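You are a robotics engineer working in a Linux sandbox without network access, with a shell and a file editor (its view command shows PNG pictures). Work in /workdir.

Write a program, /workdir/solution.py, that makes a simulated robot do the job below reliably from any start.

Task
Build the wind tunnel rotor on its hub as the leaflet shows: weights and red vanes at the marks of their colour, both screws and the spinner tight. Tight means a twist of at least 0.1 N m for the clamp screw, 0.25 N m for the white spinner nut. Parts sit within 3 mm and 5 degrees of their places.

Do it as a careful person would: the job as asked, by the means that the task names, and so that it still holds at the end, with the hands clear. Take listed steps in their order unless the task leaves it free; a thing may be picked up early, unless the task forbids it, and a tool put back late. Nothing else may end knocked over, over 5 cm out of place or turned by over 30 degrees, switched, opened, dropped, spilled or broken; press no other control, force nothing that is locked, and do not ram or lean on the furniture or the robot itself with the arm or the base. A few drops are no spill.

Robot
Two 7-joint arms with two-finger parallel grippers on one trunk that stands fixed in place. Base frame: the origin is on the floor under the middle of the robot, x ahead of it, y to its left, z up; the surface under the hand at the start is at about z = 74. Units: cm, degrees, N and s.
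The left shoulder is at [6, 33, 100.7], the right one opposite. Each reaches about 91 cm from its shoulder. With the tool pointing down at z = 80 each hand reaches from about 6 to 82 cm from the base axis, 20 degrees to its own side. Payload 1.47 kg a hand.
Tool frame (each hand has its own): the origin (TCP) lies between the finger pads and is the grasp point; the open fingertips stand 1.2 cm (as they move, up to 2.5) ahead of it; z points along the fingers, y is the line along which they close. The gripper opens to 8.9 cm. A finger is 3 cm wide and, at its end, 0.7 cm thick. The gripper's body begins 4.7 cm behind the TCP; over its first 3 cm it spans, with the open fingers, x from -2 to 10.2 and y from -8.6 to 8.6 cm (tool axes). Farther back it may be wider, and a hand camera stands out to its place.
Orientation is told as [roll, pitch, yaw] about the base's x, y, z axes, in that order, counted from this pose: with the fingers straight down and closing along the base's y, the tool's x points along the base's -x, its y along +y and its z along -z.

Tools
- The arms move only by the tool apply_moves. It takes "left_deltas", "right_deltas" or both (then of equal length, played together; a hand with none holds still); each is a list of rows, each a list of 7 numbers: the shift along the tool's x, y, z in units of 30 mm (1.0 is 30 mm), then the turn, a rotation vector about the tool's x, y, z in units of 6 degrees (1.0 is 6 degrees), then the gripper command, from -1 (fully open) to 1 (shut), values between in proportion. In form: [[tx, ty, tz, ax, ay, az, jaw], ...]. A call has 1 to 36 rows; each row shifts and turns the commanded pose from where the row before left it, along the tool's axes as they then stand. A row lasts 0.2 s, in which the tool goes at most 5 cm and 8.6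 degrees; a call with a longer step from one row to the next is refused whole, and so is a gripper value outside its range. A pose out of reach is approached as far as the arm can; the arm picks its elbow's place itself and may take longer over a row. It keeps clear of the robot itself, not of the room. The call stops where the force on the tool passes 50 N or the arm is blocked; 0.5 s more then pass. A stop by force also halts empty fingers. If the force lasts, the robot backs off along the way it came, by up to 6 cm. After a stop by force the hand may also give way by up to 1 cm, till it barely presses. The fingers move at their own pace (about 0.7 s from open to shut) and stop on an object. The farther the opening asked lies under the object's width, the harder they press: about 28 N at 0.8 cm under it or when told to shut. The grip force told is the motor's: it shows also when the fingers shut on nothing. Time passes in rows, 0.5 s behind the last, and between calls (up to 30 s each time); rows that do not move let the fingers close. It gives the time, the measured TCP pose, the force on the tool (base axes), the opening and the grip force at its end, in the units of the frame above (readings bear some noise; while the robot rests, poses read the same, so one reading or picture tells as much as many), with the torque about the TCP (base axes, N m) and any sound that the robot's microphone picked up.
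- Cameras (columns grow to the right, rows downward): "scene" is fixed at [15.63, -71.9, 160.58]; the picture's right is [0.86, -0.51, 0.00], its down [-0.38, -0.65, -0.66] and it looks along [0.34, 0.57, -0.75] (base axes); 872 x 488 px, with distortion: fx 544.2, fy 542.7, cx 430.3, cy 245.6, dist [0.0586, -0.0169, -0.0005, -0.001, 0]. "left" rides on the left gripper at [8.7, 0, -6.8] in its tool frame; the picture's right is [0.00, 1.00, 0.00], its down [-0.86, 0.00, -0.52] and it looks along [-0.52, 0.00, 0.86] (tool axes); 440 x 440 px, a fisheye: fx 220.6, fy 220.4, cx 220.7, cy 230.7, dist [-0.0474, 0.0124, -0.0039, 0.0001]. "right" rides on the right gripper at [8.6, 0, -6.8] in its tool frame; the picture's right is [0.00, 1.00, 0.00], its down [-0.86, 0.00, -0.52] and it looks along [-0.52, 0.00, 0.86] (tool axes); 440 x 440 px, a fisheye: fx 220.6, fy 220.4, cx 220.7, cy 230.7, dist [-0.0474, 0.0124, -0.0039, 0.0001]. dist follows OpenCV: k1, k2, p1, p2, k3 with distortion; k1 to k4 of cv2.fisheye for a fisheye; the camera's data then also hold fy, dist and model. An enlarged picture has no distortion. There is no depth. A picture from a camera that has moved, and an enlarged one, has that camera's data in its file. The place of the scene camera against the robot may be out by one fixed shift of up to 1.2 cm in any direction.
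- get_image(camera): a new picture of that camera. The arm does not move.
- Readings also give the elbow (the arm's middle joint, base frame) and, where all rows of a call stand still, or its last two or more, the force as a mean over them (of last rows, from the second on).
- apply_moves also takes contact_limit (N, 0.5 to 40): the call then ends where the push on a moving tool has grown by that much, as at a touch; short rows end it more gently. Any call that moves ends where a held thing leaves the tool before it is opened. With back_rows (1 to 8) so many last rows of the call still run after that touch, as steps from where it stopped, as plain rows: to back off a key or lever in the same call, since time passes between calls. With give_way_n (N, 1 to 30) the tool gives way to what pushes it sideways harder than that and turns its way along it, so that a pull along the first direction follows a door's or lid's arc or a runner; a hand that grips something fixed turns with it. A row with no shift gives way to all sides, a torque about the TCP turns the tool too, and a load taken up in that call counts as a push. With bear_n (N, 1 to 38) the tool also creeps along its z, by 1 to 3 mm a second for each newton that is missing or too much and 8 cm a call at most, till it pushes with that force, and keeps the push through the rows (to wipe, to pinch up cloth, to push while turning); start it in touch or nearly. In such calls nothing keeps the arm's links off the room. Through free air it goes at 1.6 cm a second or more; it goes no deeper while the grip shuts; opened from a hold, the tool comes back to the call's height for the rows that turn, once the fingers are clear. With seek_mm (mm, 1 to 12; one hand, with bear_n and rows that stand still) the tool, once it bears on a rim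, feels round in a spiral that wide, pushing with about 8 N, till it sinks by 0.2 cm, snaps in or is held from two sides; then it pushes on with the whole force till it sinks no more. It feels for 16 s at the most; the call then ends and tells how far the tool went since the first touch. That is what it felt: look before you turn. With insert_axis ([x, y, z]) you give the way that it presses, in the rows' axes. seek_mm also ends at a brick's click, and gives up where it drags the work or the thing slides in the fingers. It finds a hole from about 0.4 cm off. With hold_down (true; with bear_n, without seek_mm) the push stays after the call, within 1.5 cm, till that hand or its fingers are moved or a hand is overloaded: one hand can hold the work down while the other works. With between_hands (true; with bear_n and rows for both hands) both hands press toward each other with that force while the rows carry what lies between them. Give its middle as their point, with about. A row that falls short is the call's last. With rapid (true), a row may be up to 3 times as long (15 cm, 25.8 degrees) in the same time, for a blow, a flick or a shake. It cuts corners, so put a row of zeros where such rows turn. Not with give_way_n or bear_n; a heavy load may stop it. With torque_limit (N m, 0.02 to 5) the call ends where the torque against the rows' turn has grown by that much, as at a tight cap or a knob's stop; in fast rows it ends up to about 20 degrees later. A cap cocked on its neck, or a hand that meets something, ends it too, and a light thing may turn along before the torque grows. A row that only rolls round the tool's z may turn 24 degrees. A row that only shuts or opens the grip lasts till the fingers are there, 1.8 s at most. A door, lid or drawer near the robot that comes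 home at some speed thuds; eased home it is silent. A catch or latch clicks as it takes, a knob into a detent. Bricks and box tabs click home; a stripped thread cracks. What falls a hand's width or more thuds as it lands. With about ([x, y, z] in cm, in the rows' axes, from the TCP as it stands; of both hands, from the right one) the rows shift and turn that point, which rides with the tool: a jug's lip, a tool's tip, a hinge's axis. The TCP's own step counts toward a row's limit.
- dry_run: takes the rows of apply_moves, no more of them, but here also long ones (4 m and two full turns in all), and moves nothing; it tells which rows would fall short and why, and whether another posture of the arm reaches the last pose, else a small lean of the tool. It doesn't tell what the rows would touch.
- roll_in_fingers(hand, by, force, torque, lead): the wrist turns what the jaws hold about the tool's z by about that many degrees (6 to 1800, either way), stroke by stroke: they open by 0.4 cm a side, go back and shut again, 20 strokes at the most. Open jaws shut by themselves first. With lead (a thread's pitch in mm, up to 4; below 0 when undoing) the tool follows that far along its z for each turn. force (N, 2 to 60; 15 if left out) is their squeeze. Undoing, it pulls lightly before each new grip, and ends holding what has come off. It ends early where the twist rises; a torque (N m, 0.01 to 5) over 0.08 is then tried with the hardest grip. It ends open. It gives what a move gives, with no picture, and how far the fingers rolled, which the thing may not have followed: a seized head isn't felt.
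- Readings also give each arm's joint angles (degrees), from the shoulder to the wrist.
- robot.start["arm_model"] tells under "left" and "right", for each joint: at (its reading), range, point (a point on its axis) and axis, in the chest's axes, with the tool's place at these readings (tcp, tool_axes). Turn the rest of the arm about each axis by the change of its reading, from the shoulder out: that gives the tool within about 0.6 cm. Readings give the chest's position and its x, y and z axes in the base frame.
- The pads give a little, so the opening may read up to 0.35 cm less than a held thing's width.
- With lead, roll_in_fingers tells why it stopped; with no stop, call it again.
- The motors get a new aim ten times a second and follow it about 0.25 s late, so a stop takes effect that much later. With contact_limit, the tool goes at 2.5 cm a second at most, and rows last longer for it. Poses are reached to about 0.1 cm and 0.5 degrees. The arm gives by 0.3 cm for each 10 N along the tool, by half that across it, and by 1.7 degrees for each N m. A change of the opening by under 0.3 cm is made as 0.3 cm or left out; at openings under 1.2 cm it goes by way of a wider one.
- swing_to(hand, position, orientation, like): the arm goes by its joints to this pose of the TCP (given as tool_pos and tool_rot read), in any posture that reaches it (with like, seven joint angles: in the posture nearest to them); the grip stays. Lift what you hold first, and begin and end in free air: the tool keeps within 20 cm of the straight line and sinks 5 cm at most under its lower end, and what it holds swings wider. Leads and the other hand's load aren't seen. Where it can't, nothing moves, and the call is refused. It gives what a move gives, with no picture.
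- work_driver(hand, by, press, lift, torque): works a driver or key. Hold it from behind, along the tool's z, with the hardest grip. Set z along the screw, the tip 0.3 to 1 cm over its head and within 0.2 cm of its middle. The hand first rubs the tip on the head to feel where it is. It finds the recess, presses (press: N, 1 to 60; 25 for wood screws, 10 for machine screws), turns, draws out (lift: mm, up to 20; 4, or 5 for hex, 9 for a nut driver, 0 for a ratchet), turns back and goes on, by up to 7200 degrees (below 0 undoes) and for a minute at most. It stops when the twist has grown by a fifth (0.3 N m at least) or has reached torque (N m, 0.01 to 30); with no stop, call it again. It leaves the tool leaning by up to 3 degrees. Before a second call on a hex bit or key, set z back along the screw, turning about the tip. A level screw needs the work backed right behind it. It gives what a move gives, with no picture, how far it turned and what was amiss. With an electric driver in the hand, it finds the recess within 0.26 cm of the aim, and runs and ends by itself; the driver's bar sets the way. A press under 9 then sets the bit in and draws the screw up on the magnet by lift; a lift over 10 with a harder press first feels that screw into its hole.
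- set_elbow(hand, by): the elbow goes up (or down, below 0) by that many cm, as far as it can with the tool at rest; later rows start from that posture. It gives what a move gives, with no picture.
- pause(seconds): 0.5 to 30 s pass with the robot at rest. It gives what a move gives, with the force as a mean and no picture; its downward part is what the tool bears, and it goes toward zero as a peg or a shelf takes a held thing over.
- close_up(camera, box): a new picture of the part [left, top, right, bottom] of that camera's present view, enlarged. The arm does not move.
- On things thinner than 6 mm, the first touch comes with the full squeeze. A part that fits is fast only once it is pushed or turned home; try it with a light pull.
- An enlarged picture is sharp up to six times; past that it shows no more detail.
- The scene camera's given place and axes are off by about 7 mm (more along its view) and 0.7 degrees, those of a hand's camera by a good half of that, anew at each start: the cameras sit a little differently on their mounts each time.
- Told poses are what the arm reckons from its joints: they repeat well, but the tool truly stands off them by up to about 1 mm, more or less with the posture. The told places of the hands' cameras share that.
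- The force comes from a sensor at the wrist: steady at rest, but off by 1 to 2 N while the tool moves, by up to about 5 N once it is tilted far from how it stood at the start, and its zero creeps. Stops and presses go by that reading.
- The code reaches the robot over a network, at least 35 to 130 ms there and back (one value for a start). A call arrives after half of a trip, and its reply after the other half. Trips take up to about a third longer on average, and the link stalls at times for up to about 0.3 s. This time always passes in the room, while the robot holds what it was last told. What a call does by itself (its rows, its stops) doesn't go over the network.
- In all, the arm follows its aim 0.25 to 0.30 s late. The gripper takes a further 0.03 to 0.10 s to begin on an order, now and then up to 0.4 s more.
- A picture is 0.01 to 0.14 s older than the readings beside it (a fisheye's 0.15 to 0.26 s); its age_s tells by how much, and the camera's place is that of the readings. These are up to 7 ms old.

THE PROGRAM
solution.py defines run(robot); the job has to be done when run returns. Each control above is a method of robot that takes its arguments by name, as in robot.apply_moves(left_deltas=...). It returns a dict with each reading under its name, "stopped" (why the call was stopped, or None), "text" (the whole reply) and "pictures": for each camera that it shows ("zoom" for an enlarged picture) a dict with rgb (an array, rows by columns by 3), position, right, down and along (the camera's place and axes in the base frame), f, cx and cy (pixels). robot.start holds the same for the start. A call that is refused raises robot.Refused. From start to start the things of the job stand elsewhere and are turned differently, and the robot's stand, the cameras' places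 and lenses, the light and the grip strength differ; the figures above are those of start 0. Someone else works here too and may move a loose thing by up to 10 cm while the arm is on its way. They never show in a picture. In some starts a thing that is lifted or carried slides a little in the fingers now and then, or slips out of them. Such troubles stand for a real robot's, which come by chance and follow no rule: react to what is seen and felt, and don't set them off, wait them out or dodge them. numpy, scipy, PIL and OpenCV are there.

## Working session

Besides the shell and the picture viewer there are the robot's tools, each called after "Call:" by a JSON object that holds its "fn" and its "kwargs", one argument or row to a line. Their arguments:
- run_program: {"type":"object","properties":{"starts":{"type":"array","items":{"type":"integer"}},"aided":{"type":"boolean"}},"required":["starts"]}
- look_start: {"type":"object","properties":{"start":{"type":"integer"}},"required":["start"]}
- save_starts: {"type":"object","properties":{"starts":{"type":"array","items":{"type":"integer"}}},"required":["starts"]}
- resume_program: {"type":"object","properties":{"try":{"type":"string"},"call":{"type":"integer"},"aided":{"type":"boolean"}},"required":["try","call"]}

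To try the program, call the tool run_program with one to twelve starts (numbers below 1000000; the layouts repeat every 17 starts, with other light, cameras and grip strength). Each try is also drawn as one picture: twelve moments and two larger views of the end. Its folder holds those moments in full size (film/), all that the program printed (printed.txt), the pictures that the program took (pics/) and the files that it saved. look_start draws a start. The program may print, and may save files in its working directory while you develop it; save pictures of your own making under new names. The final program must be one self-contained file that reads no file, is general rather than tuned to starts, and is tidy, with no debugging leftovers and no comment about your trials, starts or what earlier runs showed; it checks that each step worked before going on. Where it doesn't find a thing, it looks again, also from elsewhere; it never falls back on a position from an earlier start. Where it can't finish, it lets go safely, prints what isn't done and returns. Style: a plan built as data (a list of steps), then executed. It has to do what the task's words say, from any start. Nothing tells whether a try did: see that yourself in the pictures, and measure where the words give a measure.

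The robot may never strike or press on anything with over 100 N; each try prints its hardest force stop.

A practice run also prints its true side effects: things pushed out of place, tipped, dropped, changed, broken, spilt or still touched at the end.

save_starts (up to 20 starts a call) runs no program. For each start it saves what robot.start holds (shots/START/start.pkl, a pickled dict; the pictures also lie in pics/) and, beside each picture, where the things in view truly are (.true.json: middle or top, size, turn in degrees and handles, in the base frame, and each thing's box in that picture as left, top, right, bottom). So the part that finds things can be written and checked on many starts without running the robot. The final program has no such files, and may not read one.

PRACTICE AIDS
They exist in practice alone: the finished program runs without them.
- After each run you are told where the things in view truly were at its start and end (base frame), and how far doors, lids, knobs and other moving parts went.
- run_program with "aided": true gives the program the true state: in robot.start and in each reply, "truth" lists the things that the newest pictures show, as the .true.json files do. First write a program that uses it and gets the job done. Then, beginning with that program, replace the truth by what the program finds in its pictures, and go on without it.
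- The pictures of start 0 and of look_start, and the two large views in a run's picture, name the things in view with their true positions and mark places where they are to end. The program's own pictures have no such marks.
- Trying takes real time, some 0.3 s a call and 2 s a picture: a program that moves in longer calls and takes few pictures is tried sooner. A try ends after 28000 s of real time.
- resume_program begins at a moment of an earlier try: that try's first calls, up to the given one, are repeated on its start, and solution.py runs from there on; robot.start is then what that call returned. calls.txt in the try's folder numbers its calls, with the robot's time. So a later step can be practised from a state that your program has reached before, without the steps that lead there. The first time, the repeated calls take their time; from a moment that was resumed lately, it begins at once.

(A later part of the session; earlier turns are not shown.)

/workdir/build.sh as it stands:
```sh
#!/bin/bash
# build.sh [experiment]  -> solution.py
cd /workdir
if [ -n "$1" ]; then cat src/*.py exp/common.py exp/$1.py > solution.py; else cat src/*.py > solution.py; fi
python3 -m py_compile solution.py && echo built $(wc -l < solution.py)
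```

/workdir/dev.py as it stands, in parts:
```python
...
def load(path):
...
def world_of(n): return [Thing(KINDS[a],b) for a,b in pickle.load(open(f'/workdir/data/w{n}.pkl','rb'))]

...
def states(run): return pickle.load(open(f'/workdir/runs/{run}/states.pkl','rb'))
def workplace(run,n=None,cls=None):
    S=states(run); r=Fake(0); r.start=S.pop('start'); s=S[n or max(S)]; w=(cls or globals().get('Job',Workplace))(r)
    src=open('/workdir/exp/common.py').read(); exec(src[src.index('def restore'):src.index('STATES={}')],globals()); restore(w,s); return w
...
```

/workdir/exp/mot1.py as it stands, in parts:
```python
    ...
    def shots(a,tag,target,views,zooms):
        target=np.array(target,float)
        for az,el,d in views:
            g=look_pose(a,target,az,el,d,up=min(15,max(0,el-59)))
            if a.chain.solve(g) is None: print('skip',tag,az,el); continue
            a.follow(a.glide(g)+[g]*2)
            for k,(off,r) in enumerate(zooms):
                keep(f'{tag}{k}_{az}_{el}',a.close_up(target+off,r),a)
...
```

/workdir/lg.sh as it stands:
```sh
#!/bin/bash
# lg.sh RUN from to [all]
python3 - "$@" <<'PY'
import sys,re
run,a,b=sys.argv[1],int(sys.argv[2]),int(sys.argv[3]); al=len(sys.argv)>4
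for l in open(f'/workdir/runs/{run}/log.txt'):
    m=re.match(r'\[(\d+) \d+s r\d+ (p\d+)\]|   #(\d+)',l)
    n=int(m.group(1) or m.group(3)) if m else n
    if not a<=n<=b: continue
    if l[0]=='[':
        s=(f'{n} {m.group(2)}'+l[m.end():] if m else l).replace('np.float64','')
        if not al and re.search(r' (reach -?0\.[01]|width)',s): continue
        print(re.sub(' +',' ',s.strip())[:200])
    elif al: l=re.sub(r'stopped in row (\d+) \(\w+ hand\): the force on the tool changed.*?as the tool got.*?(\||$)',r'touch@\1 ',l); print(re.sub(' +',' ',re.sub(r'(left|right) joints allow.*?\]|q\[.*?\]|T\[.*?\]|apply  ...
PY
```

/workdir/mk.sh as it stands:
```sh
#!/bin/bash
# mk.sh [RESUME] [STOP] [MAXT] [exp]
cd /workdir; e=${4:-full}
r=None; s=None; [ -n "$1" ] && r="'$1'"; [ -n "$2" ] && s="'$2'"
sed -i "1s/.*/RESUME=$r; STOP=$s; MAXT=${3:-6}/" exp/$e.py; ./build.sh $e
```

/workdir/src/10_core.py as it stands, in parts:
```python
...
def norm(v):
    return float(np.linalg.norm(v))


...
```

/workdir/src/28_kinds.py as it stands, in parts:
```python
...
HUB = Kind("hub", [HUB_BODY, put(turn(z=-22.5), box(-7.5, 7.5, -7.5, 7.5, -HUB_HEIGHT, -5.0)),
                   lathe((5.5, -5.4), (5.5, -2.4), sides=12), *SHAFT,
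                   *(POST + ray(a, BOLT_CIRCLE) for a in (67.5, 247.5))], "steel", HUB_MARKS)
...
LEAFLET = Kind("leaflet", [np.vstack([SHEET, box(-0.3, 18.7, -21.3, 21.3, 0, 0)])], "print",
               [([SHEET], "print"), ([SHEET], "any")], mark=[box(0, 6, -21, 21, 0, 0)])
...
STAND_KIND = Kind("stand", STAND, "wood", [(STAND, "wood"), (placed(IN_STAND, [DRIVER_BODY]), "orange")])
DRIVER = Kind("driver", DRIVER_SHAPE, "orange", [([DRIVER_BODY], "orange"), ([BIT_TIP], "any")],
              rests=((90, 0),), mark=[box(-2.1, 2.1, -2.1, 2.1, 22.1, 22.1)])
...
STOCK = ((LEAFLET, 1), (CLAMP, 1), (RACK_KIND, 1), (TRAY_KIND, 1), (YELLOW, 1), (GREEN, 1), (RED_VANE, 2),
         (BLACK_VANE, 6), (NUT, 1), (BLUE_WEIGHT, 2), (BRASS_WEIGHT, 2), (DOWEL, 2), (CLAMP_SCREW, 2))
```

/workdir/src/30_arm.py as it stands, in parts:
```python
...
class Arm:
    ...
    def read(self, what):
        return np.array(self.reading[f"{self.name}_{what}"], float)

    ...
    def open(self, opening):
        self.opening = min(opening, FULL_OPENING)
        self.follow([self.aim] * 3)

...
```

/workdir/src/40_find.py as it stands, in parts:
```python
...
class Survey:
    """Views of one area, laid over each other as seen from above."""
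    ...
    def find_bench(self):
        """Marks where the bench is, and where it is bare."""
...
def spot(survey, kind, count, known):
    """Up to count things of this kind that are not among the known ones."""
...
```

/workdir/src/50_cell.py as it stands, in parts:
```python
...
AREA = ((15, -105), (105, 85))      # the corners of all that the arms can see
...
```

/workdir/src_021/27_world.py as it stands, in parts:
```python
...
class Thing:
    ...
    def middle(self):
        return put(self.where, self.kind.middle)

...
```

Call:
{"fn": "resume_program", "kwargs": {
  "try": "021_start1",
  "call": 210
}}

```text
start 1: the program ran to its end; ended at 590 s after 69 calls; force stops 0; side effects: none; picture: runs/023_start1/film.png
truly, at the start (base frame, cm): brass balance weight middle [33.4, 19.1, 76.0], turned -76.0 degrees; brass balance weight middle [30.1, 8.5, 75.4], turned 18.0 degrees; blue balance weight middle [34.4, 15.0, 76.0], turned -76.0 degrees; blue balance weight middle [38.8, -0.3, 75.4], turned -139.0 degrees; steel dowel pin middle [37.4, 20.1, 76.8], turned -76.0 degrees; steel dowel pin middle [38.5, 16.0, 76.8], turned -76.0 degrees; black rotor vane middle [53.8, -33.7, 75.1], turned -172.0 degrees; black rotor vane middle [70.9, -40.3, 76.6], turned -77.0 degrees; red gauge vane middle [50.4, -45.1, 76.6], turned -77.0 degrees; black rotor vane middle [62.7, -42.2, 76.6], turned -77.0 degrees; black rotor vane middle [77.4, -12.5, 75.1], turned 79.0 degrees; black rotor vane middle [54.5, -44.1, 76.6], turned -77.0 degrees; red gauge vane middle [68.4, -24.8, 75.1], turned 54.0 degrees; black rotor vane middle [48.8, -26.7, 75.2], turned 27.0 degrees; rotor clamp disc middle [56.1, 18.3, 75.0], turned 110.0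 degrees; yellow power ring middle [42.9, 36.3, 74.9], turned 131.0 degrees
truly, at the end (base frame, cm): brass balance weight middle [59.4, -17.5, 80.4], turned 95.0 degrees; brass balance weight middle [54.5, -18.6, 80.4], turned 42.0 degrees; blue balance weight middle [53.3, -13.7, 80.4], turned 95.0 degrees; blue balance weight middle [58.3, -12.5, 80.4], turned -108.0 degrees; steel dowel pin middle [52.9, -16.4, 81.2], turned -100.0 degrees; steel dowel pin middle [59.9, -14.7, 81.3], turned -100.0 degrees; black rotor vane middle [53.8, -33.7, 75.1], turned -172.0 degrees; black rotor vane middle [70.9, -40.3, 76.6], turned -77.0 degrees; red gauge vane middle [50.4, -45.1, 76.6], turned -77.0 degrees; black rotor vane middle [62.7, -42.2, 76.6], turned -77.0 degrees; black rotor vane middle [77.4, -12.5, 75.1], turned 79.0 degrees; black rotor vane middle [54.5, -44.1, 76.6], turned -77.0 degrees; red gauge vane middle [68.4, -24.8, 75.1], turned 54.0 degrees; black rotor vane middle [48.8, -26.7, 75.2], turned 27.0 degrees; rotor clamp disc middle [56.1, 18.3, 75.0], turned 110.0 degrees; yellow power ring middle [42.9, 36.3, 74.9], turned 131.0 degrees
stop
real 119 cpu 3
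```

```bash
cd /workdir; ./lg.sh 023_start1 219 300 a | cut -c1-130 | grep -v -E "sight|width|reach"
```

```text
 #219 r 2 p[59.91 -14.79 86.65] r[0.2 -0.1 -24.2] F[0.3 -0.2 -0.1] w1.2 g27.8 
 #220 r 11 contact_limit: 4.0 p[59.95 -14.8 85.93] r[0.1 -0.1 -24.2] F[-0.1 -0.2 0.3] w1.2 g27.3 touch@4 touch@4
220 p3 insert dowel pin 1.30 [-0.1 -0.2 0.3] [ 0.05 -0.04]
 #221 r 3 p[59.95 -14.79 85.93] r[0.1 -0.1 -24.2] F[-2.1 -1.5 5.8] w1.2 g28.1 
 #222 r 3 p[59.92 -14.77 85.79] r[0.0 -0.3 -24.3] F[-2.0 -2.1 10.2] w1.2 g27.6 
 #223 r 4 p[59.91 -14.77 85.7] r[0.2 -0.3 -24.2] F[-2.5 -1.7 13.3] w1.2 g28.0 
 #224 r 3 p[59.96 -14.79 85.56] r[0.3 -0.4 -24.2] F[-2.3 -1.3 15.3] w1.2 g28.0 
 #225 r 2 p[59.94 -14.83 85.49] r[0.5 -0.6 -24.2] F[-0.9 -0.6 16.1] w1.2 g27.9 
 #226 r 2 p[59.97 -14.81 85.41] r[0.4 -0.6 -24.2] F[-1.5 -1.9 18.1] w1.2 g28.5 
 #227 r 1 p[59.95 -14.84 85.37] r[0.6 -0.7 -24.2] F[0.1 -0.9 17.8] w1.2 g27.7 
 #228 r 1 p[59.94 -14.81 85.3] r[0.5 -0.8 -24.2] F[-0.6 -2.1 18.7] w1.2 g28.2 
 #229 r 3 p[59.92 -14.82 85.29] r[0.5 -0.8 -24.2] F[1.9 -0.3 1.8] w1.2 g27.5 
 #230 r 1 contact_limit: 1 p[59.92 -14.82 85.29] r[0.5 -0.8 -24.2] F[0.9 -0.3 1.0] w1.2 g28.2 touch@1 touch@1
230 p3 pushed 0.67
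 #231 r 3 p[59.92 -14.82 85.29] r[0.5 -0.9 -24.2] F[0.2 -0.2 0.3] w1.76 g0.1 
 #232 r 5 p[59.89 -14.78 92.77] r[0.5 -0.9 -24.2] F[0.3 0.1 0.0] w1.76 g0.1 
 #233 r 29 p[59.87 -14.8 88.4] r[0.3 -0.3 170.5] F[0.2 0.1 0.3] w0.0 g23.2 
 #234 r 13 contact_limit: 4.0 p[59.85 -14.79 86.51] r[0.3 -0.3 170.5] F[0.0 0.3 0.5] w0.0 g23.0 touch@10 touch@10
234 p3 height dowel pin 0.58
 #235 r 3 p[59.89 -14.77 86.5] r[0.3 -0.2 170.5] F[-2.1 -0.7 6.8] w0.0 g22.0 
 #236 r 4 p[59.9 -14.76 86.52] r[0.1 0.1 170.5] F[-1.5 0.5 10.5] w0.0 g21.5 
 #237 r 4 p[59.92 -14.76 86.51] r[0.1 0.3 170.5] F[-3.0 -0.9 16.4] w0.0 g22.1 
 #238 r 4 p[59.91 -14.75 86.51] r[0.0 0.5 170.5] F[-3.1 -0.8 20.7] w0.0 g22.4 
 #239 r 4 p[59.69 -14.79 85.96] r[-0.1 0.5 170.5] F[-0.2 0.1 16.9] w0.0 g22.6 
 #240 r 4 p[59.77 -14.76 85.89] r[0.0 0.4 170.5] F[-5.2 -1.3 22.9] w0.0 g21.7 
 #241 r 3 p[59.77 -14.77 85.89] r[-0.1 0.4 170.6] F[-2.0 -1.1 6.0] w0.0 g22.4 
 #242 r 1 contact_limit: 1 p[59.76 -14.77 85.9] r[-0.1 0.3 170.6] F[0.1 0.2 0.4] w0.0 g22.5 touch@1 touch@1
 #243 r 5 contact_limit: 4.0 p[59.73 -14.81 85.9] r[-0.3 0.5 170.6] F[0.2 0.2 0.8] w0.0 g21.7 touch@4 touch@4
243 p3 pressed -0.03
 #244 r 5 p[59.62 -14.85 93.46] r[-0.3 0.6 170.6] F[0.3 0.2 0.1] w0.0 g22.7 
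244 p3 STEP fit dowel pin 2
244 p3 route dowel pin [37.36 20.14 76.8 ] [('right', 1.2, (1.9))]
 #245 r 33 p[37.43 20.13 87.71] r[-0.1 0.3 -0.7] F[0.3 0.1 0.2] w2.4 g0.1 
 #247 r 16 contact_limit: 4.0 p[37.59 20.09 80.24] r[-0.1 0.3 -0.7] F[0.3 0.1 0.2] w2.4 g0.0 
 #249 r 3 p[37.6 20.09 80.26] r[-0.1 0.3 -0.7] F[0.4 0.2 0.4] w1.2 g27.2 
 #250 r 7 contact_limit: 25 p[37.54 20.07 82.77] r[-0.1 0.3 -0.7] F[0.0 0.1 -0.2] w1.2 g27.6 
 #251 r 25 p[52.96 -16.37 88.28] r[-0.1 0.1 -24.4] F[0.2 0.2 -0.2] w1.2 g27.7 
252 p6 load [-0. -0.05 -0.04] 0.00 0.99
 #253 r 2 p[52.95 -16.42 86.64] r[-0.1 0.1 -24.4] F[0.1 0.1 -0.1] w1.2 g27.9 
 #254 r 11 contact_limit: 4.0 p[52.97 -16.4 85.94] r[-0.1 0.1 -24.4] F[0.4 -0.2 0.5] w1.2 g27.8 touch@5 touch@5
254 p6 insert dowel pin 1.28 [ 0.4 -0.2 0.5] [ 0.03 -0.02]
 #255 r 3 p[52.98 -16.39 85.93] r[-0.2 0.1 -24.4] F[-2.0 -1.5 7.0] w1.2 g28.0 
 #256 r 4 p[53.02 -16.37 85.87] r[-0.1 -0.1 -24.4] F[-2.7 -1.9 13.4] w1.2 g28.4 
 #257 r 3 p[53.02 -16.42 85.78] r[0.1 -0.3 -24.4] F[-1.2 -1.5 16.3] w1.2 g27.2 
 #258 r 2 p[53.02 -16.4 85.71] r[0.1 -0.5 -24.4] F[-0.1 -1.7 17.9] w1.2 g28.0 
 #259 r 2 p[52.97 -16.42 85.69] r[0.3 -0.6 -24.4] F[1.5 -1.1 17.6] w1.2 g27.7 
 #260 r 2 p[52.92 -16.41 85.6] r[0.1 -0.5 -24.4] F[-0.7 -1.9 19.7] w1.2 g27.6 
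 #261 r 2 p[52.91 -16.41 85.59] r[0.1 -0.6 -24.3] F[-1.2 -0.7 5.0] w1.2 g27.7 
 #262 r 1 contact_limit: 1 p[52.88 -16.43 85.6] r[0.1 -0.5 -24.3] F[-0.4 -0.1 0.5] w1.2 g28.0 touch@1 touch@1
262 p6 pushed 0.94
 #263 r 3 p[52.88 -16.43 85.6] r[0.1 -0.5 -24.3] F[0.3 -0.1 0.0] w1.76 g0.0 
 #264 r 5 p[52.81 -16.44 93.07] r[0.1 -0.6 -24.3] F[0.5 -0.2 0.0] w1.76 g0.0 
 #265 r 28 p[52.73 -16.39 88.46] r[0.1 0.0 170.7] F[0.1 0.0 0.3] w0.0 g23.0 
 #266 r 2 p[52.87 -16.45 88.38] r[0.0 0.1 170.7] F[0.2 0.0 0.3] w0.0 g22.6 
 #267 r 13 contact_limit: 4.0 p[52.9 -16.45 86.87] r[0.1 0.0 170.7] F[0.1 -0.1 0.5] w0.0 g22.7 touch@8 touch@8
267 p6 height dowel pin 0.94
 #268 r 3 p[52.95 -16.42 86.87] r[0.1 0.2 170.7] F[-1.8 -0.9 6.3] w0.0 g22.3 
 #269 r 4 p[53.01 -16.39 86.85] r[0.0 0.5 170.7] F[-0.9 -1.2 12.3] w0.0 g22.4 
 #270 r 4 p[53.03 -16.41 86.85] r[-0.2 0.7 170.7] F[-0.2 0.4 16.6] w0.0 g22.1 
 #271 r 4 p[53.04 -16.4 86.8] r[-0.3 1.0 170.7] F[0.1 -0.2 22.7] w0.0 g22.3 
 #272 r 4 p[52.99 -16.38 86.7] r[-0.3 1.1 170.8] F[-1.0 -0.5 26.8] w0.0 g22.0 
 #273 r 4 p[52.89 -16.46 86.35] r[-0.4 1.2 170.8] F[-0.5 0.1 27.3] w0.0 g21.8 
 #274 r 3 p[52.82 -16.43 85.94] r[-0.3 1.1 170.7] F[-1.0 -1.0 26.7] w0.0 g22.6 
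 #275 r 3 p[52.83 -16.44 85.84] r[-0.3 1.0 170.8] F[-4.1 -0.4 31.1] w0.0 g22.3 
 #276 r 4 p[52.83 -16.45 85.85] r[-0.4 1.0 170.8] F[-0.3 -0.4 6.9] w0.0 g22.0 
 #277 r 1 contact_limit: 1 p[52.79 -16.47 85.87] r[-0.3 0.8 170.8] F[0.1 0.0 0.3] w0.0 g22.9 touch@1 touch@1
 #278 r 4 contact_limit: 4.0 p[52.79 -16.47 85.87] r[-0.3 0.8 170.8] F[0.1 0.0 0.4] w0.0 g22.8 touch@3 touch@3
278 p6 pressed -0.06
 #279 r 5 p[52.69 -16.56 93.34] r[-0.4 0.9 170.8] F[0.3 0.0 0.2] w0.0 g22.7 
```

```bash
cd /workdir && cat > t17.py <<'EOF'
# replay of the stock detection of runs
exec(open('dev.py').read())
import resource
for run in sys.argv[1:]:
    S=states(run); w=workplace(run,min(k for k in S if k!='start')); n=int(run.split('start')[1])
    vs=[v for v in load(f'runs/{run}/shots.pkl')[:42] if 'scan' in v.tag]; t0=time.process_time()
    known=[t for t in w.things if t.kind in (HUB,STAND_KIND,DRIVER)]
    known+=spot(Survey(vs[:5],*AREA).find_bench(),LEAFLET,1,[])
    Sv=Survey(vs[5:],*AREA,known).find_bench()
    for kind,count in STOCK:
        missing=count-sum(t.kind is kind for t in known); known+=spot(Sv,kind,missing,known) if missing else []
    ref=world_of(n%17)
    def s(t):
        e=min([norm((t.middle-r.middle)[:2]) for r in ref if r.kind is t.kind],default=99)
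        return t.kind.name[:3]+'%d'%(100*t.quality)+('!(%.0f,%.0f e%.1f)'%(*t.middle[:2],e) if e>.7 else '')
    print(run,len(known),' '.join(map(s,known[1:])),'cpu%d'%(time.process_time()-t0),'MB',resource.getrusage(0).ru_maxrss//1000)
EOF
OMP_NUM_THREADS=1 python3 t17.py 021_start0 021_start10 021_start8; python3 t11.py 2 5 6
```

```text
021_start0 26 sta68!(69,-47 e1.4) dri100!(69,-47 e1.4) lea62 cla98 rac74 tra67 yel98 gre100 red93 red86 bla88 bla86 bla85 bla84 bla84 bla87 spi84 blu82 blu92 bra52 bra65 dow67 dow69 scr76 scr65 cpu25 MB 237
021_start10 26 sta56 dri100 lea53 cla93 rac76 tra54 yel91 gre100 red88 red88 bla90 bla89 bla87 bla85 bla91 bla85 spi78 blu93 blu67 bra97 bra67 dow68 dow73 scr72 scr66 cpu19 MB 301
021_start8 25 sta64!(49,-72 e56.0) dri100!(49,-72 e56.0) lea56 cla96 rac62 tra64 yel83 gre100 red94 red90 bla81 bla77 bla74 bla69 bla68 bla47 spi81 blu73 blu65 bra38 dow77 dow70 scr61 scr91 cpu24 MB 301
2 13s bluw: L2 R7t20 braw: R4 L3 dowp: L2 L2 redv: L4 R5 blav: L>3t3w1.8[41,2,84] R>3t3w1.8[40,6,84] R3 R4 R4 R4 clad: L2 scrs: L>5w0.6[43,-14,83] L3 drid: R>4t90w4.2[37,-5,79] yelr: L2 grer: L3 spis: R3
5 10s bluw: R3 R2 braw: R3 R3 dowp: R7t20 L2 redv: R>5t3w1.8[45,2,84] R5 blav: R4 R4 R4 R4 R3t18 R3t18 clad: L8t20 scrs: L>5w0.6[44,-1,83] R3 drid: R1 yelr: L7t20 grer: L7t20 spis: R3
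6 14s bluw: L2 R2 braw: L2 R2 dowp: R2 L2 redv: R4 R5 blav: R>3t3w1.8[45,0,84] L>3t3w1.8[45,-4,84] R4 R4 R4 R>7t36w0.5[38,12,82] clad: L2 scrs: L>5w0.6[44,0,83] L8t20 drid: R0 yelr: L2 grer: L7t20 spis: R3
```

```bash
cd /workdir && free -m | head -2; ./mk.sh "" "" 6 && rm -rf src_024 && cp -r src src_024
```

```text
               total        used        free      shared  buff/cache   available
Mem:            3984         344        3488          13         375        3640
built 2181
```

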